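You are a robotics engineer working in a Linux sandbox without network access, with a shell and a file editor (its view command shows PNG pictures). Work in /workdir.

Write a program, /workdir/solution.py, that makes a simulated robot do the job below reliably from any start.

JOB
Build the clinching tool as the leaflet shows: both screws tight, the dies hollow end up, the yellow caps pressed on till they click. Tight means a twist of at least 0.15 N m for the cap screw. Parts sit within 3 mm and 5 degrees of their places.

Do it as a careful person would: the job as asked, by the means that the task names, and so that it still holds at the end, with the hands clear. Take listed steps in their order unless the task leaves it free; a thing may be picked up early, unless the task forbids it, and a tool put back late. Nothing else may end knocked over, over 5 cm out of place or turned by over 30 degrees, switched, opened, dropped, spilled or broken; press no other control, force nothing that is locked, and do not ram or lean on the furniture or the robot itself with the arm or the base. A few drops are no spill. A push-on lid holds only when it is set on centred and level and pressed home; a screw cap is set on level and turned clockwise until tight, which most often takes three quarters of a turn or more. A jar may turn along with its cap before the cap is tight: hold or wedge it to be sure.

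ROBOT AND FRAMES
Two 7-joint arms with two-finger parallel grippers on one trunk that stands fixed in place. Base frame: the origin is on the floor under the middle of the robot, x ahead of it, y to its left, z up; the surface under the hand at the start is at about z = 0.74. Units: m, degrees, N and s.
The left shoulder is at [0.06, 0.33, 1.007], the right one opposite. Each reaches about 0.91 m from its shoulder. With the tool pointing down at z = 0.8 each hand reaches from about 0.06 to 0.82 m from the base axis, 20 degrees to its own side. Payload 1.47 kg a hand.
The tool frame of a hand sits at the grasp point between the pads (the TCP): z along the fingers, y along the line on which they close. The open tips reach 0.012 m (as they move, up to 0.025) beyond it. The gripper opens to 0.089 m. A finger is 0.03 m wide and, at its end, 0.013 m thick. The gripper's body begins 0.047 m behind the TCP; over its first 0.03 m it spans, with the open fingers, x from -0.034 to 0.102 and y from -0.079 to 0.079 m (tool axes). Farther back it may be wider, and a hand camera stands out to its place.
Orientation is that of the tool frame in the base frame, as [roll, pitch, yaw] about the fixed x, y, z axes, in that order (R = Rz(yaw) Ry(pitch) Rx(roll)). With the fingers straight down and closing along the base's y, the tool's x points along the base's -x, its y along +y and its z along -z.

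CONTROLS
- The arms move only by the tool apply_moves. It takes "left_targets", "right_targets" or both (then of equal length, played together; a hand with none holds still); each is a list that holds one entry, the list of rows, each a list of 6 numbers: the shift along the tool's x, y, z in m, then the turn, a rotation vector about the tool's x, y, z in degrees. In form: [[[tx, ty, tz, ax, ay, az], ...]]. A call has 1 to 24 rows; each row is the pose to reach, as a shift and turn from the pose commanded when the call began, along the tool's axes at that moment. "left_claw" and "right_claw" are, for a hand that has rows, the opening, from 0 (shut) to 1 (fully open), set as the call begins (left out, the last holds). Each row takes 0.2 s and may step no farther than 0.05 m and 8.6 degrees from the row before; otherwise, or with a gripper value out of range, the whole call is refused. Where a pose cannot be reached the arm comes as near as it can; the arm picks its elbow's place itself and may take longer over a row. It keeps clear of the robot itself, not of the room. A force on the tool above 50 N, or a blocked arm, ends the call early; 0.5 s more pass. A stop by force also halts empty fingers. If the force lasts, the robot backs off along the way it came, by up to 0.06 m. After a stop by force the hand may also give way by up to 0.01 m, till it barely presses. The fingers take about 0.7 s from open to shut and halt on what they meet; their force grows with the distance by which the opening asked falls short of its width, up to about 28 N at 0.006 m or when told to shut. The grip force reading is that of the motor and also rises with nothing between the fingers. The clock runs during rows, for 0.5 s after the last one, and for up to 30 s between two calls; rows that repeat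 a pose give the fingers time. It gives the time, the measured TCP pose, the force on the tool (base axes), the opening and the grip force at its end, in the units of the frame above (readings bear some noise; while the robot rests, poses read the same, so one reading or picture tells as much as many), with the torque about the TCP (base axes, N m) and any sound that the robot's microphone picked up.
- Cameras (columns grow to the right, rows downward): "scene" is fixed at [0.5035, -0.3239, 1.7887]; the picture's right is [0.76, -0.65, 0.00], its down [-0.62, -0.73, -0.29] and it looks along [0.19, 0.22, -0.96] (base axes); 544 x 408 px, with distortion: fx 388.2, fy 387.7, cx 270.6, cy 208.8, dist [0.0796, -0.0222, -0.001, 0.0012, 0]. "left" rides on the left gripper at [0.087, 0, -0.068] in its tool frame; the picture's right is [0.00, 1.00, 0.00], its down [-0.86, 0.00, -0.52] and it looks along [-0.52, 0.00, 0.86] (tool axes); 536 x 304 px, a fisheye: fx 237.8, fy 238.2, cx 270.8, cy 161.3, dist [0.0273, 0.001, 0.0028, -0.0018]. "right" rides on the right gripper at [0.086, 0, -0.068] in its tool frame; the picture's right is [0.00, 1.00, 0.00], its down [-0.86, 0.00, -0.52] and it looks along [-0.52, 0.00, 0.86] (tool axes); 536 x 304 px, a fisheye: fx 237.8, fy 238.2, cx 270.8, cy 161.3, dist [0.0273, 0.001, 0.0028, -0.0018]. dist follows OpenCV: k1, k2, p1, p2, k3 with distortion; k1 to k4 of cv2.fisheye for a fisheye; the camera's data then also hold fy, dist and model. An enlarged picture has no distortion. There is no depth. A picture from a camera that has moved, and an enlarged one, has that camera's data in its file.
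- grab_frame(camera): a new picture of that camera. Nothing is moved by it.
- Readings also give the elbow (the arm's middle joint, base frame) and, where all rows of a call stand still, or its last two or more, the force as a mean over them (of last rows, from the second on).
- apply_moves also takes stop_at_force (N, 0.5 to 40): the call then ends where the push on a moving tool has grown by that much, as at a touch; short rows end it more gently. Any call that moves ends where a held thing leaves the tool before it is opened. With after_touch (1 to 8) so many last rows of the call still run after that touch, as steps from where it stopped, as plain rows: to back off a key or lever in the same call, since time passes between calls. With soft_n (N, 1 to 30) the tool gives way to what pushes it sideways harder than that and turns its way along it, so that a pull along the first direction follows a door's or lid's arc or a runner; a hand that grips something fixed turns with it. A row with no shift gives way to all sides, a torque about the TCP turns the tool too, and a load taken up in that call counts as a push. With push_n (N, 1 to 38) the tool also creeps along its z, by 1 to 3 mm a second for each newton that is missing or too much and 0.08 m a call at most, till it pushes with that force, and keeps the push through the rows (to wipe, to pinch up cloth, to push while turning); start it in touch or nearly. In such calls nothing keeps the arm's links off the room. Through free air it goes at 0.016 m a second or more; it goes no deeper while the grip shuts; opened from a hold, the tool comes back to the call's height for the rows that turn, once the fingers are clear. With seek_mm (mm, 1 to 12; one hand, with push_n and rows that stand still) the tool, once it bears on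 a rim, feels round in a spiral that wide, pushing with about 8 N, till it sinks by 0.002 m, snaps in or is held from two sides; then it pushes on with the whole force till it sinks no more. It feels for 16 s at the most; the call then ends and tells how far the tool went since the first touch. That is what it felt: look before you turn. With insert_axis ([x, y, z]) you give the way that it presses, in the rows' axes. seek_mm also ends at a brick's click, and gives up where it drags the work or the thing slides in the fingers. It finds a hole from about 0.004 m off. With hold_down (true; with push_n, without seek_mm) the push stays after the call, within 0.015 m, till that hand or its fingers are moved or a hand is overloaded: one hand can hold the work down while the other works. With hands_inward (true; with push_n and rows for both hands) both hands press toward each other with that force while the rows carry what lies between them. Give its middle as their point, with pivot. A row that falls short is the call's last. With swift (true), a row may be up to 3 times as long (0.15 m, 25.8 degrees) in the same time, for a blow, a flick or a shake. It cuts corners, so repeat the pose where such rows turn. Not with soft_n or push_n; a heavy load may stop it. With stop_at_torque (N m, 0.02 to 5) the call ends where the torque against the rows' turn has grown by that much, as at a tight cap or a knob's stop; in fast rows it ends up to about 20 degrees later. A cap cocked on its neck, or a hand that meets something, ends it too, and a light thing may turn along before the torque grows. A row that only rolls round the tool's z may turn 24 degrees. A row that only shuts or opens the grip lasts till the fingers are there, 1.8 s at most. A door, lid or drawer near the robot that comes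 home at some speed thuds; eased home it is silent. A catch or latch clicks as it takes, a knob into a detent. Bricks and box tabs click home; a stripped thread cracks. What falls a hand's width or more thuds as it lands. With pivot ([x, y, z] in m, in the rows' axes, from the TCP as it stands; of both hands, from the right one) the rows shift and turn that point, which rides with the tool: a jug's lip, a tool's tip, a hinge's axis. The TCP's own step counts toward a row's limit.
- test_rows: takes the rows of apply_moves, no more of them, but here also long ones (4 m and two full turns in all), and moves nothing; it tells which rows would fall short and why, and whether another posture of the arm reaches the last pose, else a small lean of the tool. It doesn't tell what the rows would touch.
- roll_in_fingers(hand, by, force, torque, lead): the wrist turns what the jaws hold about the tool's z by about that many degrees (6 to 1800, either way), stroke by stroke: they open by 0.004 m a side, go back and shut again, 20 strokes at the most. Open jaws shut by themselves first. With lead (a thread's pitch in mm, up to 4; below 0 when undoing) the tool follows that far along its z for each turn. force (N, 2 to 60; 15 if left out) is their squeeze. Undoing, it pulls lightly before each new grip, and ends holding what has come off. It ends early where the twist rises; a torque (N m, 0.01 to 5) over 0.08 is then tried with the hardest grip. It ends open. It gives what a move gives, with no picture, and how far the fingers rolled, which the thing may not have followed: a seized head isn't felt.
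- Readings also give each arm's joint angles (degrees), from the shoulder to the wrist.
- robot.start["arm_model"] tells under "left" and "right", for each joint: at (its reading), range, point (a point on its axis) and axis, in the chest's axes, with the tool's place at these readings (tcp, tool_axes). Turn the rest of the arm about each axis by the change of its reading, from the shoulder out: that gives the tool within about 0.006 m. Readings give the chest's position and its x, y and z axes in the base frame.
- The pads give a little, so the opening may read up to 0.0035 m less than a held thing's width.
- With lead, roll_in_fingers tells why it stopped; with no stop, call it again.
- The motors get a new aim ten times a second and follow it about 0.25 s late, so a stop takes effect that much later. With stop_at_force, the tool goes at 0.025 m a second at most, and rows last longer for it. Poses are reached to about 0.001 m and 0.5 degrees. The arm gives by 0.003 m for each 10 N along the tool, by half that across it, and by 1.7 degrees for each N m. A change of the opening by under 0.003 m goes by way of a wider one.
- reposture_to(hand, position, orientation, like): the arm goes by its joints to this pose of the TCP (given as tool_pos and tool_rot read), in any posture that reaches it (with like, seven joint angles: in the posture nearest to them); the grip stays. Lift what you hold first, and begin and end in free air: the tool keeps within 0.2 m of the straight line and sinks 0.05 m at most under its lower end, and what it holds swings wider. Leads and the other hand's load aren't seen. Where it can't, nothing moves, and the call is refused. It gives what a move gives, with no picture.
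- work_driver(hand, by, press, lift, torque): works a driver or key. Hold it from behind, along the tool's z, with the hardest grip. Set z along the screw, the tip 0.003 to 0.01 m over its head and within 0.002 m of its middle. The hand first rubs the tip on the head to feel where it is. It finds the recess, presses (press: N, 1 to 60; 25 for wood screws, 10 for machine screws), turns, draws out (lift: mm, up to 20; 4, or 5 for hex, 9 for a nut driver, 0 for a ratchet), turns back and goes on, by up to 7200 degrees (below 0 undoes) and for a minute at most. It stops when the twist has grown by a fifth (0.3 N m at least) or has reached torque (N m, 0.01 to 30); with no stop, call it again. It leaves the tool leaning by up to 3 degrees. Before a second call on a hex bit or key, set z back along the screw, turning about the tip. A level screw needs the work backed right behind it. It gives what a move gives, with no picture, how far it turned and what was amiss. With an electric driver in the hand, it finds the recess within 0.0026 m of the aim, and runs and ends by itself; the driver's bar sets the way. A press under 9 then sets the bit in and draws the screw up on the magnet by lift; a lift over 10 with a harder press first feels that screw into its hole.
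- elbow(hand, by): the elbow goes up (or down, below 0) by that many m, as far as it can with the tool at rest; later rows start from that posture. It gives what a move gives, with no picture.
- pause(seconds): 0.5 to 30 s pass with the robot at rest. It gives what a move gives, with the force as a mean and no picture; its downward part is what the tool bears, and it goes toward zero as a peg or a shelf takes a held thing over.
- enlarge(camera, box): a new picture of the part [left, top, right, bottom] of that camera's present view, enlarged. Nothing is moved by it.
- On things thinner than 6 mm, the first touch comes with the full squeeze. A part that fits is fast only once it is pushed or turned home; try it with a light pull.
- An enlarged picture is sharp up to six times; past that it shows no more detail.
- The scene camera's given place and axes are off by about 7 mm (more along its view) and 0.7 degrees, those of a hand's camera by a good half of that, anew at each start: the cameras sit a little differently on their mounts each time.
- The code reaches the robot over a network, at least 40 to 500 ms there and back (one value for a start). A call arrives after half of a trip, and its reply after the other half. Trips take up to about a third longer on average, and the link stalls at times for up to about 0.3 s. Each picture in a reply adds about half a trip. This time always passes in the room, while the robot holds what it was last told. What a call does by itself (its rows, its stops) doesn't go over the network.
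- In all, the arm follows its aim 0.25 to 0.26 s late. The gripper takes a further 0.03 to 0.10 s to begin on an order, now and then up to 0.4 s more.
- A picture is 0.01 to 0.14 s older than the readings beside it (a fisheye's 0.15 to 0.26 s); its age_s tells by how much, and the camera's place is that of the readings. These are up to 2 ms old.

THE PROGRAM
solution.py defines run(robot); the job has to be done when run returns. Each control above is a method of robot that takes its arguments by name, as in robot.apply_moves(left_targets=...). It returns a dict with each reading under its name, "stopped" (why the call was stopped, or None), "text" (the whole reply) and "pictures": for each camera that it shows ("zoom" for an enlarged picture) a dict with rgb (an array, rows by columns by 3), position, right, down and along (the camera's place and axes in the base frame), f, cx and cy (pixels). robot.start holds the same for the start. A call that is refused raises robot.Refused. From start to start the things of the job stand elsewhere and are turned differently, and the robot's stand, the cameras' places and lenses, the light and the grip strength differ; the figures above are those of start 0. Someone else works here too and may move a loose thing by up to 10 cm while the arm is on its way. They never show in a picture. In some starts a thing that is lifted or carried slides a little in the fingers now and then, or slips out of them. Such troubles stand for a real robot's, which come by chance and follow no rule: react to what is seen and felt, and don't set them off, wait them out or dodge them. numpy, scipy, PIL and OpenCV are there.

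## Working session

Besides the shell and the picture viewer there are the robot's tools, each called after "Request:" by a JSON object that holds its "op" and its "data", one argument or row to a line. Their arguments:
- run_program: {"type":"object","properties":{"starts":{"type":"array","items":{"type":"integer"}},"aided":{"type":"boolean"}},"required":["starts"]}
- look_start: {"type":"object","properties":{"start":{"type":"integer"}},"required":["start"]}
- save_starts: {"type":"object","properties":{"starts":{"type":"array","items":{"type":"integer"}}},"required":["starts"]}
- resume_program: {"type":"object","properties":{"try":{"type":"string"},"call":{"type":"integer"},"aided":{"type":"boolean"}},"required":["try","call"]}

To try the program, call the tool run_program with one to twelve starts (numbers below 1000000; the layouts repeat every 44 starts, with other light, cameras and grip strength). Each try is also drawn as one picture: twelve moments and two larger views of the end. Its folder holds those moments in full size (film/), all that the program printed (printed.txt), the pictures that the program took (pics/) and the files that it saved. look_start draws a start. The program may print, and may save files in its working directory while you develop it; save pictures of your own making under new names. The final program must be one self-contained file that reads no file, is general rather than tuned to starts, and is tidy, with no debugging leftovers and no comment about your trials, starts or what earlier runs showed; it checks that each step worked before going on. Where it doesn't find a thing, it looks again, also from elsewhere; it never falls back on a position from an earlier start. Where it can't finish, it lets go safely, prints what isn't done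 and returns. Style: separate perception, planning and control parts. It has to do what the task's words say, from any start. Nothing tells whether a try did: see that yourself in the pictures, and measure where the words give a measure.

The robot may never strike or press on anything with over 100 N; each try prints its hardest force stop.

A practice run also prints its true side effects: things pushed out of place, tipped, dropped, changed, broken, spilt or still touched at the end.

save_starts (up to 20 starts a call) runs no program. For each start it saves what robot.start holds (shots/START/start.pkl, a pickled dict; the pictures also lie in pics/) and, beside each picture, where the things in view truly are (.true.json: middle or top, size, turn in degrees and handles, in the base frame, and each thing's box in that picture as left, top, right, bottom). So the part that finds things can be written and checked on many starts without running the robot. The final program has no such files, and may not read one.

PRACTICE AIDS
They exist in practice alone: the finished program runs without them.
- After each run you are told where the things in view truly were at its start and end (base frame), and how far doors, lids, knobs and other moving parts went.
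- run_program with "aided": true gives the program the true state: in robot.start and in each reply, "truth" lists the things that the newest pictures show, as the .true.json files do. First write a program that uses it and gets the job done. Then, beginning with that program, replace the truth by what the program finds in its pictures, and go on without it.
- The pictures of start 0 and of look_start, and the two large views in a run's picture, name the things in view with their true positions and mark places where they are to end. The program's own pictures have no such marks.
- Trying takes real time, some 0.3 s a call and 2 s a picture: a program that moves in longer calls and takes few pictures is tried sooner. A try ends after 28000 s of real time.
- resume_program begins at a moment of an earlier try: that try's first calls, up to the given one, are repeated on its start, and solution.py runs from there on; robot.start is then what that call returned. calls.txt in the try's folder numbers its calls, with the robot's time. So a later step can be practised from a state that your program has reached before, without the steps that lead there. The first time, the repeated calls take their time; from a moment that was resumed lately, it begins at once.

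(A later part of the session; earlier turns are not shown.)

```bash
cd /workdir; sed -n 268,298p src/c_*.py; cat src/f_*.py src/g_*.py
```

```text
    for other in others:
        if np.linalg.norm(other.centre - thing.centre) < other.kind.shape.radius + thing.kind.shape.radius:
            sunk |= other.kind.shape.encloses(mapped(inverse(other.pose), skin), 0.0015)
    return np.clip(1.1 - 4 * sunk.mean(), 0, 1)


def evidence(thing, views, others):
    """Like the quality, but of two fits that are borne out the one that explains more edges has more."""
    score, shown = support(thing, views, others)
    return score * shown ** 0.25 * possibility(thing, others)


def refit(thing, views, others, seeds, spread, about=None):
    """The best of the fits from several poses, of which the first is the likeliest, and its quality."""
    results = []
    for pose in seeds:
        seen = Thing(thing.kind, pose)
        refine(seen, views, others, spread, (10, 6, 3, 2), about)
        results.append((quality(seen, views, others) + 0.04 * (not results), seen))
        if results[0][0] > SURE + 0.1:
            break
    return ranked(results)[0]


def isolation(thing, views, others):
    """1 for a thing with nothing but the bench and known things round it, less if it is part of something else."""
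    strange = []
    for view in views:
        width = int(0.012 * view.focal / np.linalg.norm(thing.centre - origin(view.pose)))
        halo = view.silhouette([thing], width + 2) & ~view.silhouette([thing, view.fingers, *others], 2 + width // 4)
        strange.extend(view.labels[halo] != TABLE)
# ======================================================================================
# Control
# ======================================================================================

class Trouble(Exception):
    """Something did not work out. The step may be tried again."""


class Missing(Exception):
    """A thing that the job needs is nowhere to be seen."""


class Blocked(Trouble):
    def __init__(self, thing):
        super().__init__(f"no hand can get at the {thing.kind.name}")


class Lost(Trouble):
    """A thing is no longer where it was known to be."""

    def __init__(self, thing, how):
        super().__init__(f"the {thing.kind.name} {how}")
        self.thing = thing


class Arm:
    """One arm. Every move is given from the measured pose, so that errors don't add up."""

    def __init__(self, robot, side, readings):
        self.robot, self.side, self.readings = robot, side, readings
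        self.outward = 1 if side == "left" else -1
        self.reach = Reach(np.add(readings["chest position"], readings["arm_model"][side]["point"][0]))
        self.camera, self.lens = Camera(), readings["pictures"][side]
        self.eye = frame(CAMERA_PLACE, axes(self.tool).T @ np.stack([self.lens[k] for k in ("right", "down", "along")], 1))
        self.load = None            # the thing held
        self.grip = None            # its pose in the tool's axes
        self.grasp = None
        self.sounds = ""

    @property
    def tool(self):
        turned = Rotation.from_euler("xyz", self.readings[self.side + "_tool_rot"], degrees=True)
        return frame(self.readings[self.side + "_tool_pos"], turned.as_matrix())

    @property
    def gap(self):
        return self.readings[self.side + "_finger_gap"]

    @property
    def force(self):
        return np.array(self.readings.get(self.side + "_mean force", self.readings[self.side + "_wrist_force"]))

    @property
    def torque(self):
        return np.array(self.readings[self.side + "_ft_torque"])

    def _act(self, control, **arguments):
        """Runs a control that moves the arm. Returns why it was stopped, if it was."""
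        try:
            reply = getattr(self.robot, control)(**arguments)
        except self.robot.Refused as refusal:
            raise Trouble(f"the robot refused a move ({refusal})") from None
        self.readings.clear()
        self.readings.update(reply)
        self.sounds += str(reply.get("heard", ""))
        if self.load:
            self.load.pose = self.tool @ self.grip
            if "left the tool" in (reply["stopped"] or "") or self.gap < self.grasp.widths - 0.0055:
                thing, self.load = self.load, None
                raise Lost(thing, "has slipped out of the fingers")
        return reply["stopped"]

    def _play(self, rows, gap=None, **options):
        if gap is not None:
            options[self.side + "_claw"] = float(min(gap / FULL_GAP, 1))
        return self._act("apply_moves", **{self.side + "_targets": [np.round(rows, 6).tolist()]}, **options)

    @staticmethod
    def _rows(start, poses):
        steps = inverse(start) @ np.array(poses)
        return np.c_[origin(steps), rotation_vector(axes(steps))]

    def follow(self, poses, stride=0.048, sweep=8.4, rest=0, **options):
        """Goes through poses in straight lines, then rests for some rows. Returns why it was stopped, if it was."""
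        path = [self.tool]
        for pose in poses:
            count = max(1, int(np.ceil(rows_needed(path[-1], pose, stride, sweep))))
            rows = np.outer(np.arange(1, count + 1) / count, self._rows(path[-1], [pose]))
            path += list(path[-1] @ frame(rows[:, :3], rotation(rows[:, 3:])))
        path += path[-1:] * rest
        for first in range(0, len(path) - 1, 21):
            stopped = self._play(self._rows(path[first], path[first + 1:first + 22]), **options)
            if stopped:
                return stopped
        return None

    def go(self, *poses, **options):
        """Goes through free air."""
        stopped = self.follow(poses, **options)
        if stopped:
            raise Trouble(f"the {self.side} arm was stopped ({stopped})")
        if rows_needed(self.tool, poses[-1], 0.009, 2.5) > 1:
            if np.linalg.norm(self.force) < 8:
                self.reach.refused.append(poses[-1])
            raise Trouble(f"the {self.side} arm fell short")

    def flight(self, relief, target, start=None):
        start = self.tool if start is None else start
        if self.load:
            return self.reach.flight(relief, start, target, self.grasp.widths, mapped(self.grip, self.load.kind.shape.cloud))
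        return self.reach.flight(relief, start, target, FULL_GAP)

    def fly(self, relief, target, **options):
        """Goes up, across and down, with a pause in each corner."""
        path = self.flight(relief, target)
        self.go(path[0], path[0], *path[:-1], path[-2], *path[-2:], rest=2, **options)
        if not self.load and np.linalg.norm(self.force) > 5:
            raise Trouble(f"the {self.side} hand met something")

    def trim(self, target, tolerance=0.0006):
        """Takes out what friction in the joints leaves of the way."""
        for _ in range(4):
            error = self._rows(self.tool, [target])
            miss = origin(target) - origin(self.tool)
            if np.linalg.norm(miss * [1, 1, 0.5]) < tolerance and np.linalg.norm(error[0, 3:]) < 0.5:
                break
            self._play(np.repeat(0.75 * error, 2, 0))

    def touch(self, target, force, stride=0.002):
        """Goes slowly toward a pose until something pushes back. True if something did."""
        return bool(self.follow([target], stride, rest=2, stop_at_force=force))

    def feel(self, force, millimetres):
        """Presses straight down and feels round for the hole that the load bears beside."""
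        self._play(np.zeros((3, 6)), push_n=force, seek_mm=millimetres, insert_axis=(-self.tool[2, :3]).tolist())

    def ease(self, upward=True):
        """Gives way to the force on the tool and to the torque about the vertical."""
        twist = np.r_[self.force * [0.00015, 0.00015, 0.0003 * upward], 0, 0, 1.7 * self.torque[2]]
        self.follow([twisted(self.tool, twist, origin(self.tool))], rest=2)

    def screw(self, degrees, step, point, lead=0.0, rest=0, **options):
        """Turns the tool clockwise about the vertical through a point, and lowers it like a screw."""
        count, down = int(np.ceil(abs(degrees) / step)), -self.tool[2, :3]
        shares = np.minimum(np.arange(1, count + rest + 1) / count, 1)
        rows = np.outer(shares, np.r_[down * lead * degrees / 360, down * degrees])
        return self._play(rows, pivot=mapped(inverse(self.tool), point).tolist(), **options)

    def roll(self, degrees, lead=0.0, **options):
        """Turns the tool about its own z, and advances it like a screw."""
        count = int(np.ceil(abs(degrees) / 23))
        return self._play(np.outer(np.arange(1, count + 1) / count, [0, 0, lead * degrees / 360, 0, 0, degrees]), **options)

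    def set_gap(self, gap):
        self._play(np.zeros((3, 6)), gap)

    def can_follow(self, *paths):
        """Whether the arm would get to all the poses of some paths, taken in turn."""
        poses = np.concatenate([path[np.unique(np.linspace(len(path) - 1, 0, 24 // len(paths)).round().astype(int))]
                                for path in paths])
        rows = self._rows(self.tool, poses)
        for before, after in zip(rows[:, 3:], rows[1:, 3:]):
            if np.linalg.norm(after - before) > 180:        # the turn has passed half a circle
                after -= 360 * unit(after)
        try:
            reply = self.robot.test_rows(**{self.side + "_targets": [rows.tolist()]})
        except self.robot.Refused:
            return False
        return self.side + " hand would fall short" not in reply

    def reposture(self, tool):
        """Goes by its joints to a pose high over the bench, and there has its elbow up and its wrist unwound."""
        azimuth = heading(origin(tool) - self.reach.shoulder)
        self._act("reposture_to", hand=self.side, position=origin(tool).tolist(),
                  orientation=Rotation.from_matrix(axes(tool)).as_euler("xyz", degrees=True).tolist(),
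                  like=[float(-self.outward * azimuth), -15, 0, 115, 0, 80, 0])

    def raise_elbow(self):
        aside = unit(np.cross(UP, origin(self.tool) - self.reach.shoulder))
        if abs((self.readings[self.side + "_elbow"] - self.reach.shoulder) @ aside) > 0.07:
            self._act("elbow", hand=self.side, by=0.2)

    def look(self, points=None, margin=10):
        """An enlarged picture of what is round some points, or of nearly all that the camera sees."""
        size, middle = np.array(self.lens["rgb"].shape[1::-1]), np.array([self.lens["cx"], self.lens["cy"]])
        half = np.array([200, size[1] / 2])
        if points is not None:
            seen = mapped(inverse(self.tool @ self.eye), points)
            pixels = middle + unit(seen[:, :2]) * self.lens["f"] * np.radians(angle(seen, UP))[:, None]
            middle = (pixels.min(0) + pixels.max(0)) / 2
            half = np.minimum(half, max(np.ptp(pixels, axis=0).max() / 2 + margin, 80))
        middle = np.clip(middle, half, size - half)
        reply = self.robot.enlarge(camera=self.side, box=np.r_[middle - half, middle + half].round().astype(int).tolist())
        return View(reply["pictures"]["zoom"], self.camera, self.tool, self.gap)


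def ring(point, radius):
    return point + radius * circle(radius, 1)


class Eyes:
    """Moves the empty hands about to look at the bench."""

    def __init__(self, arms):
        self.arms, self.bench, self.base = arms, None, None
        self.active, self.last_seen = None, {}

    @staticmethod
    def pose_of(arm, x, y, z, yaw, lean):
        return frame((x, arm.outward * y, z)) @ turn("z", arm.outward * yaw) @ turn("x", 180) @ turn("y", lean)

    def park(self, arm):
        home = self.pose_of(arm, 0.38, 0.55, 1.1, 34, 5)
        if rows_needed(arm.tool, home) > 1:
            arm.fly(Relief(self.bench.things if self.bench else []), home, gap=FULL_GAP)
            arm.reposture(home)

    def use(self, arm):
        """Takes the other arm out of this one's way."""
        for other in self.arms:
            if other is not arm:
                self.park(other)
        self.active = arm
        arm.raise_elbow()

    def view(self, points, distance, direction=-UP, arms=None, spin=None):
        """A list with a picture of some points, or an empty one if no camera can get there."""
        relief, point = Relief(self.bench.things), (points.min(0) + points.max(0)) / 2
        for _ in range(5):
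            options = [(cost + (arm is not self.active), arm, tool) for arm in arms or self.arms
                       for cost, tool in viewpoints(arm.reach, relief, arm.tool, point, distance, direction, spin)[:1]]
            if not options:
                break
            _, arm, tool = min(options, key=lambda option: option[0])
            self.use(arm)
            if arm.can_follow(arm.flight(relief, tool)):
                arm.fly(relief, tool, gap=FULL_GAP)
                return [arm.look(points)]
            arm.reach.refused.append(tool)
        return []

    def views_round(self, points, distance, count, first=90, slant=0.42):
        """Pictures of some points from several sides."""
        sides = first + np.arange(count) * 360 / count
        return [view for side in sides for view in self.view(points, distance, mapped(turn("z", side), [slant, 0, -1]))]

    def sweep(self, xs, ys, arms=None):
        """Overlapping pictures from above."""
        views = []
        for column, y in enumerate(ys):
            for x in xs[::-1 if column % 2 else 1]:
                views += self.view(ring(np.array([x, y, TABLE_HEIGHT]), 0.215), 0.44, arms=arms)
        return views

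    def find_base(self):
        """The first look, from high up: the bench, the leaflet and the base."""
        for arm in self.arms:
            arm.go(shifted(arm.tool, max(1.11 - arm.tool[2, 3], 0) * UP), gap=FULL_GAP)
        for arm in self.arms:
            arm.reposture(self.pose_of(arm, 0.42, 0.42, 1.14, 14, 10))
        views = []
        for stance in (0.48, 0.17, 1.16, -20, 40), (0.6, 0.25, 1.2, -15, 52), (0.46, 0.2, 1.2, -10, 15):
            for arm in self.arms:
                arm.go(self.pose_of(arm, *stance), rest=2)
                views.append(arm.look())
            self.bench = Bench(table_outline(views))
            leaflet = self.bench.discover(LEAFLET, views)
            self.base = self.bench.discover(BASE, views)
            if leaflet and self.base and quality(leaflet, views, [self.base]) > 0.5:
                break
        if not leaflet or not self.base:
            raise Trouble("the base and the leaflet were not found")
        return views

    def take_stock(self):
        """Finds everything, and learns on the base how the cameras sit."""
        overview = self.find_base()
        x, y, _ = self.base.centre
        close, survey = [], []
        for arm in self.arms:
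            for spin, slant in (-100, 0.4), (-30, 0), (30, 0.4), (100, 0):
                direction = slant * unit((self.base.centre - arm.reach.shoulder) * [1, 1, 0]) - UP
                close += self.view(self.base.hull, 0.28, direction, [arm], spin)
            survey += self.sweep([x - 0.07, x + 0.17], y + 0.06 + arm.outward * np.array([0.09, 0.27, 0.45]), [arm])
        if any(sum(view.camera is arm.camera for view in close) < 2 for arm in self.arms):
            raise Trouble("the base could not be seen well enough")
        showing = [view for view in close + survey if view.contains(view.project(self.base.centre))]
        calibrate(self.base, showing, [], [(24, 16, 10, 6, 3, 2), (10, 6, 3, 2), (3, 2, 2)])
        self.bench.track(self.bench.all(LEAFLET)[0], overview)
        self.bench.complete(close + survey)
        calibrate(self.base, showing, self.bench.others(self.base), [(3, 2, 2)] * 2)

    def inspect(self, thing):
        """Looks at a doubtful thing closely from three sides, and finds its pose anew."""
        radius = thing.kind.shape.radius
        views = self.views_round(ring(thing.centre, radius + 0.015), 0.17 + radius, 3)
        thing.doubtful = False
        if not views:
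            return
        self.forget(thing)
        seen = self.bench.discover(thing.kind, views, thing)
        if seen:
            seen.doubtful = False
            if seen.kind in (DIE, CAP) and abs(tilt(seen.pose) - 90) < 40:
                ends = self.views_round(ring(seen.centre, radius + 0.015), 0.17, 2, heading(z_axis(seen.pose)), 1.1)
                seen.pose = faced(seen, ends, self.bench.others(seen)).pose

    def forget(self, thing):
        self.bench.things.remove(thing)
        self.last_seen[thing.kind] = np.r_[thing.centre[:2], TABLE_HEIGHT + 0.02]

    def searches(self, kind):
        """Sets of pictures: round where a thing of a kind was last seen, of the whole bench, and into the tool."""
        if kind in self.last_seen:
            yield self.views_round(ring(self.last_seen[kind], 0.14), 0.3, 4)
            yield self.views_round(ring(self.last_seen[kind], 0.25), 0.42, 4, 45)
        low, high = self.bench.outline.min(0), self.bench.outline.max(0)
        for shift in 0.1, 0.2:
            yield self.sweep(np.arange(low[0] + shift, min(high[0], 0.95), 0.2), np.arange(low[1] + shift, high[1], 0.2))
            yield self.views_round(self.base.hull, 0.24, 5, 360 * shift, 4 * shift)

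    def find(self, kind):
        """All the things of a kind, each seen well. Searches for those that are missing."""
        searches = self.searches(kind)
        for _ in range(24):
            doubtful = [thing for thing in self.bench.things if thing.doubtful and thing.loose]
            if doubtful:
                self.inspect(doubtful[0])
            elif len(self.bench.all(kind)) == kind.count:
                return self.bench.all(kind)
            elif (views := next(searches, None)) is None:
                break
            else:
                self.bench.question(views)
                self.bench.complete(views, [other for other in KINDS if other.holds or other is kind])
        raise Missing(f"a {kind.name} could not be found")
```

```bash
cd /workdir; cat src/h_*.py src/i_*.py src/j_*.py
```

```text
class Hands:
    """Picks things up and puts them down."""

    HOVER = 0.015

    def __init__(self, eyes):
        self.eyes, self.arms, self.bench = eyes, eyes.arms, eyes.bench

    def relief(self, *without):
        return Relief(self.bench.others(*without))

    def vetted(self, thing, plan):
        """The plan's move, planned again until the robot says that it reaches all of it."""
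        for _ in range(8):
            move = plan()
            if not np.isfinite(move.cost):
                break
            arm, relief, place = self.arms[move.arm], self.relief(thing), move.goal @ move.grasp.tools
            self.eyes.use(arm)
            reaching = np.concatenate([arm.flight(relief, stand_off(move.pick, move.grasp, self.relief())), [move.pick]])
            load = mapped(inverse(move.grasp.tools), thing.kind.shape.cloud)
            if not arm.can_follow(reaching):
                arm.reach.refused.append(move.pick)
            elif not arm.can_follow(reaching, arm.reach.flight(relief, move.pick, place, move.grasp.widths, load)):
                arm.reach.refused.append(place)
            else:
                return move
        raise Blocked(thing)

    def take(self, thing, plan):
        """Picks a thing up as a plan says, after a last look at it. Returns the move."""
        for _ in range(3):
            move = self.vetted(thing, plan)
            arm, planned = self.arms[move.arm], Thing(thing.kind, move.pick @ inverse(move.grasp.tools))
            arm.fly(relief := self.relief(), stand_off(move.pick, move.grasp, relief), gap=jaw_gap(move.grasp))
            thing.pose = planned.pose
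            if not self.bench.track(thing, [arm.look(thing.hull, 25)]):
                raise Lost(thing, "is not where it was")
            thing.pose = aligned(planned, thing.pose)
            if rows_needed(planned.pose, thing.pose, 0.005, 8) < 1:
                self.grab(arm, thing, move.grasp)
                return move
        raise Lost(thing, "does not keep its place")

    def grab(self, arm, thing, grasp):
        pick, relief = thing.pose @ grasp.tools, self.relief()
        above = stand_off(pick, grasp, relief, 0.006)
        arm.go(above, rest=1)
        arm.trim(above, 0.0012)
        if not arm.touch(pick, 5, 0.005) or rows_needed(arm.tool, pick, 0.0015, 2) < 1:
            arm.trim(pick, 0.0009)
            arm.set_gap(0)
        if not -0.004 < arm.gap - grasp.widths < 0.0015:
            arm.set_gap(jaw_gap(grasp))
            arm.go(stand_off(pick, grasp, relief), stride=0.015)
            raise Lost(thing, "could not be gripped")
        slack = mapped(inverse(arm.tool), origin(pick)) * [1, 0, 1]     # the pads have centred it
        arm.load, arm.grasp, arm.grip = thing, grasp, shifted(inverse(grasp.tools), slack)
        self.lift_clear(arm)

    def lift_clear(self, arm):
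        """Lifts the load slowly out of whatever is round it."""
        cloud = mapped(arm.load.pose, arm.load.kind.shape.cloud)
        clear = shifted(arm.tool, (max(self.relief(arm.load).lift(cloud, 0.004), 0) + 0.012) * UP)
        for _ in range(3):
            if not arm.touch(shifted(arm.tool, (clear[2, 3] - arm.tool[2, 3]) * UP), 14, 0.005):
                return
            arm.ease(upward=False)
        raise Trouble(f"the {arm.load.kind.name} is caught on something")

    def bring(self, arm, goal, rise):
        """Carries the load to some way over a goal and sees there how it sits in the fingers.
        Returns the tool's pose that puts it at the goal."""
        thing, relief = arm.load, self.relief(arm.load)
        arm.fly(relief, shifted(goal, (rise + self.HOVER) * UP) @ inverse(arm.grip), stride=0.035)
        for _ in range(3):
            expected = thing.pose
            fit_in_hand(thing, arm.look(thing.hull, 20), relief.things)
            arm.grip, goal = inverse(arm.tool) @ thing.pose, aligned(thing, goal)
            if rows_needed(expected, thing.pose, 0.003, 3) < 1:
                break
            arm.go(shifted(goal, (rise + self.HOVER) * UP) @ inverse(arm.grip), rest=2, stride=0.01, sweep=4)
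        home = goal @ inverse(arm.grip)
        arm.go(shifted(home, (rise + 0.004) * UP), rest=1, stride=0.005)
        arm.trim(shifted(home, (rise + 0.004) * UP))
        return home

    def let_go(self, arm):
        """Opens the hand without a jerk and draws it back."""
        arm.ease()
        arm.load = None
        arm.set_gap(jaw_gap(arm.grasp))
        arm.go(stand_off(arm.tool, arm.grasp, self.relief()), stride=0.015, rest=2)

    def set_down(self, arm, goal):
        """Puts the load on the bench."""
        thing, home = arm.load, self.bring(arm, goal, 0.002)
        arm.touch(shifted(home, -0.01 * UP), 3)
        self.let_go(arm)
        thing.pose = rested(thing, TABLE_HEIGHT)
        if not self.bench.track(thing, [arm.look(thing.hull, 25)]):
            raise Lost(thing, "did not stay where it was put")

    def drag(self, thing, plan):
        """Presses the shut fingertips on a thing and draws it along as a plan says."""
        move = self.vetted(thing, plan)
        arm, relief = self.arms[move.arm], self.relief()
        arm.fly(relief, stand_off(move.pick, move.grasp, relief, 0.01), gap=0)
        if arm.touch(shifted(move.pick, -0.006 * UP), 3, 0.003):
            end = shifted(arm.tool, origin(move.goal) - origin(thing.pose))
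            arm.follow([end], stride=0.003, rest=2, push_n=5 + thing.kind.weight)
            thing.pose = move.goal
        thing.doubtful = True
        arm.go(shifted(arm.tool, 0.05 * UP), stride=0.01)

    def lower(self, arm, height, force):
        """Lowers the tool to a height for as long as that force gets it on. Returns how far short it stays."""
        def press(force):
            arm.touch(shifted(arm.tool, (height - 0.003 - arm.tool[2, 3]) * UP), force, 0.003)
            return arm.tool[2, 3] - height

        short = press(4)
        for _ in range(5):
            arm.ease(upward=False)
            before, short = short, press(force)
            if short < 0.001 or short > before - 0.0007:
                break
        return short

    def insert(self, arm, goal, step):
        """Puts the load in its seat and lets it go."""
        for attempt in range(3):
            home = self.bring(arm, goal, step.entry)
            pads, knuckles, _ = probes(arm.grasp.widths)
            early = np.clip(self.relief(arm.load).lift(mapped(home, np.r_[pads, knuckles]), 0.002) + 0.004, 0, step.slack)
            leeway, arm.sounds = (step.entry - early) / 2, ""
            short = self.lower(arm, home[2, 3] + early, step.push)
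            if short > leeway and attempt:
                arm.feel(4, 3 * attempt)
                short = self.lower(arm, home[2, 3] + early, step.push)
            if short < leeway and (not step.clicks or self.click(arm)):
                return self.let_go(arm)
            self.lift_clear(arm)
        raise Trouble(f"the {step.kind.name} does not go in")

    @staticmethod
    def click(arm):
        """Presses the load on until it clicks. If nothing is heard, a light pull tells whether it is fast."""
        for force in 20, 30:
            if "snap" not in arm.sounds:
                arm.touch(shifted(arm.tool, -0.015 * UP), force)
        return "snap" in arm.sounds or arm.touch(shifted(arm.tool, 0.006 * UP), 4)

    def put_aside(self, arm):
        """Sets the load down on a free spot, wherever the present grip allows."""
        thing, relief = arm.load, self.relief(arm.load)
        grasp = Grasps(inverse(arm.grip), arm.grasp.widths, arm.grasp.bearings, arm.grasp.levers)
        for rolls in thing.kind.stages, (0,):
            for pose in plan_setting_down(arm.reach, self.bench, thing, grasp[None], rolls)[:6]:
                if arm.can_follow(arm.flight(relief, pose @ grasp.tools)):
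                    return self.set_down(arm, pose)
        raise Trouble(f"there is no place for the {thing.kind.name}")

    def put_down_here(self, arm):
        thing = arm.load
        arm.touch(shifted(arm.tool, (TABLE_HEIGHT - 0.005 - thing.hull[:, 2].min()) * UP), 3 + thing.kind.weight, 0.004)
        self.let_go(arm)
        thing.doubtful = True


class Screwing:
    """Runs the screws down with the fingers and tightens them with the key."""

    TIGHT = 0.33        # N m; a good margin over what is asked

    def __init__(self, hands):
        self.hands, self.eyes, self.arms = hands, hands.eyes, hands.arms

    def run_down(self, screw, block_top):
        """Spins a screw in until its head bears. What is left, the key takes up."""
        width, swing_back = SCREW.holds[0].width, 120
        place = np.r_[screw.pose[:2, 3], block_top + 0.004 + fingertip(width)]

        def start(arm):
            return frame(place) @ turn("z", heading(place - arm.reach.shoulder) + swing_back) @ turn("x", 180)

        arm = min(self.arms, key=lambda arm: arm.reach.strain(start(arm), 0.04) + (arm is not self.eyes.active))
        self.eyes.use(arm)
        above = shifted(start(arm), 0.02 * UP)
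        if not arm.can_follow(arm.flight(self.hands.relief(), above)):
            return
        arm.fly(self.hands.relief(), above, gap=width + 0.008)
        arm.trim(above, 0.0012)
        if arm.touch(start(arm), 5, 0.004):
            raise Trouble("the fingers do not get round the screw's head")
        turned = 0
        for _ in range(11):
            arm.trim(start(arm), 0.0008)
            arm.set_gap(0)
            if abs(arm.gap - width) > 0.004:
                break
            stopped = arm.roll(2 * swing_back, THREAD_PITCH, stop_at_torque=0.1)
            stroke = (heading(start(arm)[:3, 0]) - heading(arm.tool[:3, 0]) + 20) % 360 - 20
            turned += stroke
            arm.set_gap(width + 0.008)
            if stopped and turned > 0.7 * 360 * THREAD_DEPTH / THREAD_PITCH:
                break
            arm.roll(-stroke, THREAD_PITCH)
        arm.set_gap(width + 0.008)
        arm.go(shifted(arm.tool, 0.04 * UP), stride=0.015, rest=2)
        seen = self.eyes.bench.find_on_seat(SCREW, screw.pose, [arm.look(screw.hull, 20)], screw)
        if seen:
            screw.pose = shifted(screw.pose, (seen.pose[2, 3] - screw.pose[2, 3]) * UP)

    def stroke(self, arm, screw):
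        """Sets the key on a screw and turns it. True if that made the screw tight."""
        key, head = arm.load, mapped(screw.pose, SCREW_LENGTH * UP)
        grasp = Grasps(inverse(arm.grip), arm.grasp.widths, arm.grasp.bearings, arm.grasp.levers)
        poses, costs = stroke_costs(arm.reach, self.hands.relief(key), grasp[None], head)
        _, first, length = np.unravel_index(costs.argmin(), costs.shape)
        if not np.isfinite(costs.min()):
            raise Trouble("the key cannot be turned in this grip")
        home = self.hands.bring(arm, poses[first], 0)
        arm.touch(shifted(home, -0.009 * UP), 3, 0.001)
        left, stopped = length * STROKE_STEP, None
        while left > 0 and not stopped:
            stopped = arm.screw(min(left, 80), 4, origin(key.pose), rest=2, push_n=6, stop_at_torque=0.12)
            left -= 80
        for _ in range(14 if stopped else 0):
            if arm.torque[2] > self.TIGHT:
                break
            arm.screw(2, 1, origin(key.pose), rest=3)
        torque, tip = arm.torque[2], key.pose[2, 3]
        arm.screw(-12 * max(torque, 0) - 1, 3, origin(key.pose), rest=2)
        arm.touch(shifted(arm.tool, self.hands.HOVER * UP), 14, 0.003)
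        return torque > self.TIGHT and tip < head[2] + 0.001

    def tighten(self, arm, screw):
        if not any(self.stroke(arm, screw) for _ in range(24)):
            raise Trouble("a screw does not come tight")


class Job:
    """The leaflet's steps in their order, each checked before the next."""

    def __init__(self, robot):
        readings = dict(robot.start)
        self.arms = [Arm(robot, side, readings) for side in ("left", "right")]
        self.reaches = [arm.reach for arm in self.arms]
        self.eyes = Eyes(self.arms)
        self.bench = self.hands = self.screwing = None
        self.key_seat, self.tight = None, []
        self.tasks = [("look over the bench", self.take_stock), ("find all the parts", self.find_parts)]
        for step in STEPS:
            self.tasks += [(f"fit {step.kind.name} {n + 1} of {len(step.xs)}", partial(self.fit, step, x))
                           for n, x in enumerate(step.xs)]
            if step.kind is SCREW:
                self.tasks += [("run the screws down", self.run_screws_down), ("tighten the screws", self.tighten_screws),
                               ("put the key back", self.return_key)]
        self.tasks.append(("check the finished tool", self.check))

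    def do(self):
        while self.tasks:
            name, task = self.tasks[0]
            for tries_left in range(11, -1, -1):
                try:
                    task()
                    break
                except Trouble as trouble:
                    print(f"Trying to {name}: {trouble}.")
                    self.recover(trouble)
                    if not tries_left:
                        raise
            self.tasks.pop(0)
            for reach in self.reaches:
                reach.refused.clear()

    def recover(self, trouble):
        """Empties the hands and notes what a mishap has changed."""
        if isinstance(trouble, Lost):
            self.eyes.forget(trouble.thing)
        elif self.bench and self.eyes.active:
            for thing in self.bench.things:
                thing.doubtful |= thing.loose and np.linalg.norm(thing.centre - origin(self.eyes.active.tool)) < 0.12
        for arm in self.arms:
            if arm.load:
                self.empty(arm)

    def empty(self, arm):
        ways = [self.holster] if arm.load.kind is KEY else []
        for way in self.hands.lift_clear, *ways, self.hands.put_aside, self.hands.put_down_here:
            try:
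                if arm.load:
                    way(arm)
            except Lost as loss:
                self.eyes.forget(loss.thing)
            except Trouble as trouble:
                print(f"Putting a thing down: {trouble}.")

    def withdraw(self):
        for arm in self.arms:
            try:
                self.eyes.park(arm)
            except Trouble as trouble:
                print(f"Withdrawing: {trouble}.")

    def take_stock(self):
        self.eyes.take_stock()
        self.bench, self.hands = self.eyes.bench, Hands(self.eyes)
        self.screwing = Screwing(self.hands)

    def find_parts(self):
        for kind in KINDS:
            if kind.holds:
                self.eyes.find(kind)
        holder, key = self.eyes.find(HOLDER)[0], self.bench.all(KEY)[0]
        self.bench.track(holder, self.eyes.views_round(holder.hull, 0.22, 3))
        self.key_seat = frame(mapped(holder.pose, KEY_RETURN.height * UP)) @ turn("z", heading(key.pose[:3, 0]))

    def seat(self, step, x):
        """Screws and dies go by the block as it was seen to lie, all else by the base."""
        base = self.eyes.base.pose
        if step.kind in (SCREW, DIE):
            base = frame(np.r_[self.bench.all(BLOCK)[0].pose[:2, 3], base[2, 3]], axes(base))
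        return base @ frame((x, 0, step.height))

    def take(self, thing, seat=None, slack=0.0):
        """Picks a thing up for its next move. If no hand can, makes room for one and returns nothing."""
        try:
            return self.hands.take(thing, partial(plan_move, self.reaches, self.bench, thing, seat, slack))
        except Blocked:
            for reach in self.reaches:
                reach.refused.clear()
        obstacle = thing if seat is None else find_obstacle(self.reaches, self.bench, thing, seat, slack)
        if obstacle is not thing:
            return self.move_away(obstacle)
        try:
            return self.hands.drag(thing, partial(plan_drag, self.reaches, self.bench, thing))
        except Blocked:
            thing.doubtful = True
            raise

    def move_away(self, thing):
        if move := self.take(thing):
            self.hands.set_down(self.arms[move.arm], move.goal)

    def in_the_way(self, kind):
        """The loose things that lie over the base, but for the kind that is to be fitted next."""
        for thing in self.bench.things:
            cloud = mapped(inverse(self.eyes.base.pose) @ thing.pose, thing.kind.shape.cloud)
            over = np.all(abs(cloud[:, :2]) < BASE_SLAB.half[:2] - 0.003, 1) & (cloud[:, 2] > BASE_TOP - 0.003)
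            if thing.loose and thing.kind is not kind and over.any():
                yield thing

    def fetch(self, kind, seat, slack):
        """Takes up a part in a grip in which it can be put in a seat, if need be by way of other grips."""
        for _ in range(8):
            parts = [thing for thing in self.eyes.find(kind) if thing.loose]
            if stray := next(self.in_the_way(kind), None):
                self.move_away(stray)
            elif move := self.take(min(parts, key=lambda part: np.linalg.norm(part.centre - origin(seat))), seat, slack):
                if move.seated:
                    return self.arms[move.arm], move.goal
                self.hands.set_down(self.arms[move.arm], move.goal)
        raise Trouble(f"no good grip on the {kind.name} was found")

    def is_home(self, seen, seat):
        off = mapped(inverse(seat), origin(seen.pose))
        return np.hypot(*off[:2]) < 0.0012 and abs(off[2]) < 0.002 and tilt(seen.pose) < 3

    def fit(self, step, x):
        kind, seat = step.kind, self.seat(step, x)
        self.bench.vacancy = Thing(kind, seat)
        fallen_in = [thing for thing in self.eyes.find(kind) if thing.loose and self.is_home(thing, seat)]
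        part = fallen_in[0] if fallen_in else self.put_in(step, seat)
        part.pose, part.fitted = frame(np.r_[part.pose[:2, 3], seat[2, 3]], axes(seat)), True
        self.bench.vacancy = None

    def put_in(self, step, seat):
        """Puts a part in a seat and sees that it is home."""
        arm, goal = self.fetch(step.kind, seat, step.slack)
        part = arm.load
        self.hands.insert(arm, goal, step)
        seen = self.bench.find_on_seat(step.kind, seat, [arm.look(part.hull, 20)], part)
        if not seen or not self.is_home(seen, seat):
            views = self.eyes.views_round(ring(part.centre, step.kind.shape.radius + 0.01), 0.2, 3)
            seen = self.bench.find_on_seat(step.kind, seat, views, part)
        if not seen:
            raise Lost(part, "is not in its seat")
        part.pose = seen.pose
        if not self.is_home(seen, seat):
            raise Trouble(f"the {step.kind.name} is not home")
        return part

    def run_screws_down(self):
        for screw in self.bench.all(SCREW):
            self.screwing.run_down(screw, self.eyes.base.pose[2, 3] + BLOCK_TOP)

    def tighten_screws(self):
        self.return_key()       # only from there can it be taken by its handle
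        key, screws = self.eyes.find(KEY)[0], [screw for screw in self.bench.all(SCREW) if screw not in self.tight]
        heads = [mapped(screw.pose, SCREW_LENGTH * UP) for screw in screws]
        move = self.hands.take(key, partial(plan_key, self.reaches, self.bench, key, heads))
        self.key_seat = aligned_twin(key, self.key_seat)
        for screw in screws:
            self.screwing.tighten(self.arms[move.arm], screw)
            self.tight.append(screw)

    def holster(self, arm):
        key = arm.load
        self.hands.insert(arm, self.key_seat, KEY_RETURN)
        key.pose = self.key_seat
        if not self.bench.track(key, [arm.look(key.hull)]):
            raise Lost(key, "is not in its holder")

    def return_key(self):
        """Makes sure that the key stands in its holder."""
        for arm in self.arms:
            if arm.load:
                self.holster(arm)
        if np.linalg.norm(self.eyes.find(KEY)[0].centre - mapped(self.key_seat, KEY.shape.centre)) > 0.008:
            arm, self.key_seat = self.fetch(KEY, self.key_seat, KEY_RETURN.slack)
            self.holster(arm)

    def check(self):
        """A last look at the parts that close the tool. They hold all the others in."""
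        views = self.eyes.views_round(self.eyes.base.hull + 0.06 * UP, 0.27, 3)
        for thing in self.bench.all(PLATE) + self.bench.all(CAP):
            seen = self.bench.find_on_seat(thing.kind, thing.pose, views, thing)
            if not seen or rows_needed(seen.pose, thing.pose, 0.003, 5) > 1:
                raise Trouble(f"a {thing.kind.name} is not clearly in its place")


def run(robot):
    job = Job(robot)
    try:
        job.do()
        print("The clinching tool is built.")
    except (Trouble, Missing) as trouble:
        print(f"Stopped: {trouble}. Not done: {', '.join(name for name, _ in job.tasks)}.")
    finally:
        job.withdraw()
```

```bash
cd /workdir; cat tools/dev.py tools/trace.py tools/drops.py tools/tail.py tools/build.sh; cat tmp/mk.py
```

```text
import sys,glob,pickle,json,time,types
import numpy as np, cv2
sys.path.insert(0,'/workdir/tools')
def source(): return ''.join(open(f).read() for f in sorted(glob.glob('/workdir/src/*.py')))
open('/workdir/tmp/sol.py','w').write(source())
sys.path.insert(0,'/workdir/tmp')
import sol as S
from scipy.spatial.transform import Rotation as Rot
np.set_printoptions(precision=4,suppress=True,linewidth=170)
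def tool(r,h): return S.frame(r[h+'_tool_pos'],Rot.from_euler('xyz',r[h+'_tool_rot'],degrees=True).as_matrix())
def oldviews(run,cams=None):
    cams=cams or {h:S.Camera() for h in ('left','right')}; out=[]
    for e in pickle.load(open(f'/workdir/runs/{run}/log.pkl','rb')):
        if e[0]=='pic' and e[1]!='scene':
            _,h,tag,pic,r=e; v=S.View(pic,cams[h],tool(r,h),r[h+'_finger_gap']); v.tag=tag; v.h=h; out.append(v)
    return out
PAL=np.array([[0,90,0],[160,160,160],[150,200,255],[0,255,255],[255,60,0],[0,0,255]],np.uint8)
def pic(v,things=(),sc=1,others=None):
    im=cv2.resize(np.clip(255*(v.image[...,::-1]/255)**0.8,0,255).astype(np.uint8),None,fx=sc,fy=sc,interpolation=cv2.INTER_CUBIC if sc>1 else cv2.INTER_AREA)
    for t in things:
        for u in v.outline(t,[o for o in (things if others is None else others) if o is not t])[1]:
            a,b=np.round((u+0.5)*sc-0.5).astype(int)
            if sc>=2: cv2.circle(im,(a,b),1,(255,0,255),-1)
            else: im[min(b,im.shape[0]-1),min(a,im.shape[1]-1)]=(255,0,255)
    return im
def crop(v,t,things=(),size=260,pad=1.4):
    c=v.project(t.centre); r=int(max(12,pad*t.kind.shape.radius*v.focal/np.linalg.norm(t.centre-S.origin(v.pose)))); sc=size/(2*r)
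    M=np.array([[sc,0,size/2-c[0]*sc],[0,sc,size/2-c[1]*sc]])
    im=cv2.warpAffine(np.clip(255*(v.image[...,::-1]/255)**0.8,0,255).astype(np.uint8),M,(size,size),flags=cv2.INTER_CUBIC)
    for u in v.outline(t,[o for o in things if o is not t])[1]: cv2.circle(im,tuple(np.round(M@[*u,1]).astype(int)),1,(255,0,255),-1)
    return im
def sheet(ims,cols,name='/workdir/tmp/a.png'):
    ims=list(ims)
    while len(ims)%cols: ims.append(ims[0]*0)
    cv2.imwrite(name,np.vstack([np.hstack(ims[i:i+cols]) for i in range(0,len(ims),cols)]))
def truth(s):
    th={}
    for c in ['scene','left','right']:
        for t in json.load(open(f'/workdir/shots/{s}/pics/000_{c}.true.json'))['things']: th[(t['name'],tuple(t['centre']))]=t
    return list(th.values())
class Refused(Exception): pass
def load(run):
    d=glob.glob(f'/workdir/runs/{run}*')[0] if not glob.glob(f'/workdir/runs/{run}') else f'/workdir/runs/{run}'
    start,log=pickle.load(open(d+'/rec.pkl','rb'))
    files=sorted(glob.glob(d+'/pics/*_zoom.png'),key=lambda f:int(f.split('/')[-1].split('_')[0])); k=0
    for n,kw,r in log:
        if isinstance(r,dict) and 'zoom' in r.get('pictures',{}):
            r['pictures']['zoom']['rgb']=cv2.imread(files[k])[...,::-1]; k+=1
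    return start,log
def views(run):
    """all views of a run, with fresh cameras"""
    start,log=load(run); cams={h:S.Camera() for h in('left','right')}; last=start; out=[]
    for i,(n,kw,r) in enumerate(log):
        if n=='enlarge':
            h=kw['camera']; v=S.View(r['pictures']['zoom'],cams[h],tool(last,h),last[h+'_finger_gap']); v.h=h; v.call=i+1; v.clock=last['clock']; v.truth=r.get('truth'); out.append(v)
        elif isinstance(r,dict) and 'left_tool_pos' in r: last=r
    return out
def stock(run):
    """overview + calibration as the program does"""
    V=views(run); b=S.Bench(S.table_outline(V[:2])); b.discover(S.LEAFLET,V[:2]); base=b.discover(S.BASE,V[:2])
    S.calibrate(base,[v for v in V[2:22] if v.contains(v.project(base.centre))],[],[(24,16,10,6,3,2),(10,6,3,2),(3,2,2)]); return V,b,base
class Replay:
    def __init__(s,run,upto=None):
        s.start,s.log=load(run); s.i=0; s.Refused=Refused; s.upto=upto or len(s.log)
    def __getattr__(s,name):
        def call(**kw):
            if s.i>=s.upto: raise KeyboardInterrupt('end')
            n,k,r=s.log[s.i]; s.i+=1
            if n!=name: raise KeyboardInterrupt(f'diverged at {s.i}: {n} vs {name}')
            if isinstance(r,str): raise Refused(r)
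            return r
        return call
NAMES={'die block':'die block','clinch die':'die','guide pillar':'pillar','die spring':'spring','punch plate':'punch plate','cap screw':'cap screw','stop cap':'yellow cap','t-handle hex key':'hex key'}
def compare(things,tr,qs=None):
    out=[]
    for t in things:
        if not t.kind.holds: continue
        c=[x for x in tr if NAMES.get(x['name'])==t.kind.name]
        x=min(c,key=lambda x:np.linalg.norm(t.centre-x['centre'])); e=(t.centre-x['centre'])*1000
        out.append('%s %s%.1f%s T%.0f/%d'%(t.kind.name.split()[-1][:5],'' if qs is None else 'q%.2f '%qs[id(t)],np.linalg.norm(e),'!!' if np.linalg.norm(e)>4 else '',S.tilt(t.pose),x['tilt']))
    return ' | '.join(out)
import os
def cached(run):
    f=f'/workdir/tmp/cal_{run}.pkl'
    if not os.path.exists(f):
        V,b,base=stock(run)
        pickle.dump(({h:next(v.camera.mount for v in V if v.h==h) for h in('left','right')},[(t.kind.name,t.pose) for t in b.things],b.outline),open(f,'wb'))
    m,th,o=pickle.load(open(f,'rb')); V=views(run)
    for v in V: v.camera.mount=m[v.h]
    b=S.Bench(o); K={k.name:k for k in (*S.KINDS,S.BASE,S.LEAFLET)}
    b.things=[S.Thing(K[n],p) for n,p in th]
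    return V,b,b.all(S.BASE)[0]
def calls(run,a,b,L=None):
    start,log=L or load(run)
    for i in range(a,b+1):
        n,kw,r=log[i-1]
        if isinstance(r,str): print(i,n,'REFUSED',r[:150]); continue
        if 'left_tool_pos' not in r: print(i,n,{k:str(v)[:80] for k,v in r.items() if 'short' in k}); continue
        h='left' if 'left_targets' in kw or kw.get('hand')=='left' else 'right'; T=tool(r,h)
        o=' '.join('%s=%s'%(k.replace('stop_at_','').replace(h+'_',''),np.round(v,2)) for k,v in kw.items() if 'targets' not in k and k not in('hand','position','orientation','like','pivot'))
        print(i,'%.0f'%r['clock'],h[0],n[:3],len(kw.get(h+'_targets',[[]])[0]),'%.4f %.4f %.4f'%tuple(T[:3,3]),'F%.1f %.1f %.1f'%tuple(r[h+'_wrist_force']),'Tz%.2f'%r[h+'_ft_torque'][2],'g%.1f/%.0f'%(r[h+'_finger_gap']*1000,r[h+'_grasp_force']),o,(r['stopped'] or '').split('): ')[-1][:40],r.get('heard',''))
def truething(v,kind,near=None):
    c=[t for t in v.truth if NAMES.get(t['name'])==kind.name]
    near=S.mapped(v.tool,[0,0,0.04]) if near is None else near
    x=min(c,key=lambda t:np.linalg.norm(np.subtract(t['centre'],near)))
    P=S.turn('z',x['yaw']); return S.Thing(kind,S.shifted(P,np.array(x['centre'])-S.mapped(P,kind.shape.centre)))


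# ---- development tracer ----
_TR=open('trace.txt','w')
def _t(*a):
    print('%4d %5.0f'%(len(REC.log),REC.clock),*a,file=_TR,flush=True)
def _d(a,b,basis=np.eye(3)):
    return 'd(%.1f %.1f %.1f)mm (%.1f %.1f %.1f)deg'%(*((origin(b)-origin(a))@basis*1000),*(rotation_vector(axes(b)@axes(a).T)@basis))
def _wrap(owner,name,post,pre=lambda *a,**k:None):
    f=getattr(owner,name) if not isinstance(owner,dict) else owner[name]
    def g(*a,**k):
        p=pre(*a,**k); t0=_time.process_time()
        r=f(*a,**k); m=post(r,p,*a,**k)
        if m: _t(name,m,'[%.1fs]'%(_time.process_time()-t0) if _time.process_time()-t0>3 else '')
        return r
    if isinstance(owner,dict): owner[name]=g
    else: setattr(owner,name,g)
def _desc(m,R):
    if not np.isfinite(m.cost): return 'INF'
    pl=m.goal@m.grasp.tools
    return '%s c%.1f %s w%.0f b%.0f lean%.0f/%.0f spin%.0f/%.0f'%('LR'[m.arm],m.cost,'seat' if m.seated else 'stage%s T%.0f'%(origin(m.goal)[:2].round(2),tilt(m.goal)),m.grasp.widths*1000,m.grasp.bearings*1000,angle(z_axis(m.pick),-UP),angle(z_axis(pl),-UP),R[m.arm].wrist(m.pick)[1],R[m.arm].wrist(pl)[1])
_G=globals()
for _n in('plan_move','plan_key'): _wrap(_G,_n,lambda r,p,R,b,t,*a:t.kind.name+' '+_desc(r,R))
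_wrap(Bench,'discover',lambda r,p,s,k,v,*h:k.name+(' none' if r is None else ' %s T%.0f q%.2f'%(r.centre.round(4),tilt(r.pose),quality(r,v,s.others(r)))) if r is None or r.doubtful or len(v)<15 else None)
_wrap(Bench,'track',lambda r,p,s,t,v:'%s %s q%.2f %s'%(t.kind.name,r,quality(t,v,s.others(t)),_d(p,t.pose)),lambda s,t,v:t.pose)
_wrap(_G,'fit_in_hand',lambda r,p,t,v,o:'q%.2f %s'%(r,_d(p,t.pose,axes(v.tool))),lambda t,v,o:t.pose)
_wrap(Bench,'find_on_seat',lambda r,p,s,k,seat,v,*i:k.name+(' none' if r is None else ' q%.2f %s'%(quality(r,v,s.others(*i)),_d(seat,r.pose))))
_wrap(Hands,'lower',lambda r,p,s,a,h,st:'short %.1f calls %d F%s %s'%(r*1000,len(REC.log)-p,a.force,a.sounds),lambda *a:len(REC.log))
_wrap(Arm,'feel',lambda r,p,a,*f:_d(p,a.tool),lambda a,*f:a.tool)
_wrap(Arm,'can_follow',lambda r,p,a,*x:None if r else 'NO')
_wrap(Screwing,'run_down',lambda r,p,s,t,z:'calls %d'%(len(REC.log)-p),lambda *a:len(REC.log))
_wrap(Screwing,'stroke',lambda r,p,s,a,t:'%s calls %d peak %.2f'%(r,len(REC.log)-p,max(q[a.side+'_ft_torque'][2] for n,k,q in REC.log[p:] if n=='apply_moves')),lambda *a:len(REC.log))
_wrap(Job,'recover',lambda r,p,s,t:'done',lambda s,t:_t('TROUBLE',t))
_wrap(Eyes,'take_stock',lambda r,p,s:'%d things'%len(s.bench.things))
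_wrap(_G,'plan_drag',lambda r,p,R,b,t:t.kind.name+' '+_desc(r,R)+('' if r.goal is None else ' '+_d(t.pose,r.goal)))
_wrap(_G,'find_obstacle',lambda r,p,R,b,t,*a:r.kind.name+(' itself' if r is t else ''))


# ---- development: lets go of loads on purpose ----
_P,_PER_TASK,_DRAG=0.55,1,True
_rng=np.random.default_rng(int(_time.time()*1000)%2**31); _count={}; _JOB=[None]; _todrag=set(); _dragged=set()
_fly=Arm.fly
def _dropping(arm,relief,target,**o):
    name=(_JOB[0].tasks or [['end']])[0][0]
    if arm.load and _count.get(name,0)<_PER_TASK and np.linalg.norm(origin(target)-origin(arm.tool))>0.1 and _rng.random()<_P:
        _count[name]=_count.get(name,0)+1
        path=arm.flight(relief,target); k=int(np.clip(_rng.uniform(0,1.1)*len(path),1,len(path)-1))
        arm.go(path[0],*path[:k],**o)
        t,arm.load=arm.load,None
        arm.follow(path[k:min(k+2,len(path)-1)] if k<len(path)-1 else [arm.tool],gap=arm.gap+0.012,rest=3,**o)
        _t('DROP',t.kind.name,t.centre.round(3),'at %d/%d'%(k,len(path)))
        if _DRAG and t.kind not in _dragged and _rng.random()<0.5: _todrag.add(t.kind)
        raise Lost(t,'was let go on purpose')
    return _fly(arm,relief,target,**o)
Arm.fly=_dropping
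_take=Job.take
def _taking(s,thing,*a):
    if thing.kind in _todrag and (tilt(thing.pose)>20 or thing.kind in (BLOCK,CAP)):
        _todrag.discard(thing.kind); _dragged.add(thing.kind); _t('FORCED DRAG',thing.kind.name,thing.centre.round(4),'T%.0f'%tilt(thing.pose))
        return s.hands.drag(thing,partial(plan_drag,s.reaches,s.bench,thing))
    return _take(s,thing,*a)
Job.take=_taking
_init=Job.__init__
def _initing(s,robot): _init(s,robot); _JOB[0]=s
Job.__init__=_initing
_rec=Job.recover; _n={}
def _recovering(s,tr):
    _n[s.tasks[0][0]]=_n.get(s.tasks[0][0],0)+1
    if _n[s.tasks[0][0]]>5 or REC.clock>4200: raise Missing('dev: too many tries')
    return _rec(s,tr)
Job.recover=_recovering


# ---- development tail ----
import pickle as _pickle, traceback as _tb, time as _time
class _Rec:
    def __init__(s, robot):
        s._r=robot; s.start=robot.start; s.Refused=robot.Refused; s.log=[]; s.clock=0
    def __getattr__(s,name):
        f=getattr(s._r,name)
        def call(**kw):
            try: r=f(**kw)
            except s.Refused as e:
                s.log.append((name,kw,str(e))); raise
            q={k:v for k,v in r.items() if k!='pictures'}
            s.clock=r.get('clock',s.clock)
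            if r.get('pictures'): q['pictures']={c:{k:v for k,v in p.items() if k!='rgb'} for c,p in r['pictures'].items()}
            s.log.append((name,kw,q))
            return r
        return call
_run=run
def run(robot):
    global REC
    REC=_Rec(robot)
    try: (_dev if '_dev' in globals() else _run)(REC)
    except Exception: _tb.print_exc(file=__import__('sys').stdout)
    finally: _pickle.dump((robot.start,REC.log),open('rec.pkl','wb'))
#!/bin/sh
# build.sh [extra dev file]
cat /workdir/src/*.py /workdir/tools/tail.py $1 > /workdir/solution.py
python3 -m py_compile /workdir/solution.py && echo built
exec(open('/workdir/tools/dev.py').read())
for run in sys.argv[1:]:
    f=f'tmp/things_{run}.pkl'
    if os.path.exists(f): continue
    V=views(run); 
    k=2 if V[2].call>14 else 4
    b=S.Bench(S.table_outline(V[:k])); b.discover(S.LEAFLET,V[:k]); base=b.discover(S.BASE,V[:k])
    W=V[k:k+20]
    S.calibrate(base,[v for v in W if v.contains(v.project(base.centre))],[],[(24,16,10,6,3,2),(10,6,3,2),(3,2,2)])
    b.track(b.all(S.LEAFLET)[0],V[:k])
    pickle.dump(({h:next(v.camera.mount for v in V if v.h==h) for h in('left','right')},[(t.kind.name,t.pose) for t in b.things],b.outline),open(f'tmp/cal_{run}.pkl','wb'))
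    b.complete(W); pickle.dump([(t.kind.name,t.pose) for t in b.things],open(f,'wb')); print(run,k,len(b.things),flush=True)
```

```bash
cd /workdir; (OMP_NUM_THREADS=1 python3 tmp/mk.py 022_start3 022_start8 > tmp/o1.txt 2>&1 &) ; (OMP_NUM_THREADS=1 python3 tmp/mk.py 022_start5 022_start4 > tmp/o2.txt 2>&1 &) ; grep -n -A70 "DROP hex" runs/022_start3/trace.txt | cut -c1-170 | head -90
```

```text
47: 325   632 DROP hex key [ 0.553 -0.121  0.877] at 19/35
48- 325   632 TROUBLE the hex key was let go on purpose
49- 325   632 recover done 
50- 338   654 discover hex key none [7.8s]
51- 352   686 discover hex key [0.5729 0.0207 0.774 ] T113 q0.55 [9.4s]
52- 365   720 discover hex key [0.5722 0.0206 0.7736] T112 q0.49 [6.3s]
53- 365   720 plan_move hex key L c13.8 stage[0.4  0.47] T87 w6 b14 lean12/13 spin25/21 
54- 373   748 track hex key True q0.45 d(-12.2 0.3 -55.0)mm (-1.1 -24.8 0.2)deg 
55- 373   748 plan_move hex key R c13.1 stage[ 0.43 -0.39] T87 w6 b19 lean3/3 spin-37/-68 
56- 381   769 track hex key True q0.53 d(0.7 0.0 -0.0)mm (0.0 0.0 -0.1)deg 
57- 390   789 fit_in_hand q0.47 d(0.0 1.0 -1.1)mm (-0.2 -1.2 -0.3)deg 
58- 398   800 track hex key True q0.62 d(1.2 -0.6 -0.0)mm (0.0 0.0 -0.3)deg 
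59- 398   800 plan_move hex key R c8.1 seat w6 b5 lean47/40 spin122/0 [3.1s]
60- 403   812 track hex key False q0.20 d(0.0 0.0 0.0)mm (0.0 0.0 0.0)deg 
61- 403   812 TROUBLE the hex key is not where it was
62- 403   812 recover done 
63- 416   837 discover hex key [ 0.4299 -0.4621  0.749 ] T89 q0.45 [7.8s]
64- 427   863 discover hex key [ 0.4296 -0.4611  0.749 ] T91 q0.51 [5.7s]
65- 427   863 plan_move hex key R c7.7 seat w6 b8 lean51/40 spin121/0 
66- 431   876 track hex key False q0.16 d(0.0 0.0 0.0)mm (0.0 0.0 0.0)deg 
67- 431   876 TROUBLE the hex key is not where it was
68- 431   876 recover done 
69- 444   901 discover hex key [ 0.4301 -0.462   0.7488] T89 q0.45 [5.2s]
70- 455   924 discover hex key [ 0.4297 -0.463   0.7482] T90 q0.53 [5.8s]
71- 455   924 plan_move hex key R c7.8 seat w6 b8 lean50/40 spin122/0 
72- 459   936 track hex key False q0.22 d(0.0 0.0 0.0)mm (0.0 0.0 0.0)deg 
73- 459   936 TROUBLE the hex key is not where it was
74- 459   936 recover done 
75- 472   961 discover hex key none [4.0s]
76- 487   990 discover hex key none [5.0s]
77- 554  1090 discover hex key [ 0.4292 -0.5201  0.8062] T180 q0.46 [15.1s]
78- 566  1128 discover hex key [ 0.43   -0.5198  0.8079] T179 q0.46 [6.3s]
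79- 566  1128 plan_move hex key R c20.6 stage[ 0.43 -0.39] T87 w6 b4 lean49/43 spin-55/-94 
80- 571  1144 track hex key True q0.45 d(-1.2 -0.8 -1.6)mm (1.3 -0.5 0.2)deg 
81- 579  1159 TROUBLE the hex key could not be gripped
82- 579  1159 recover done 
83- 593  1186 discover hex key [ 0.4299 -0.4603  0.7483] T91 q0.49 [6.6s]
84- 603  1209 discover hex key [ 0.4298 -0.461   0.749 ] T91 q0.54 [5.1s]
85- 603  1209 plan_move hex key R c7.7 seat w6 b8 lean51/40 spin121/0 
86- 607  1221 track hex key False q0.20 d(0.0 0.0 0.0)mm (0.0 0.0 0.0)deg 
```

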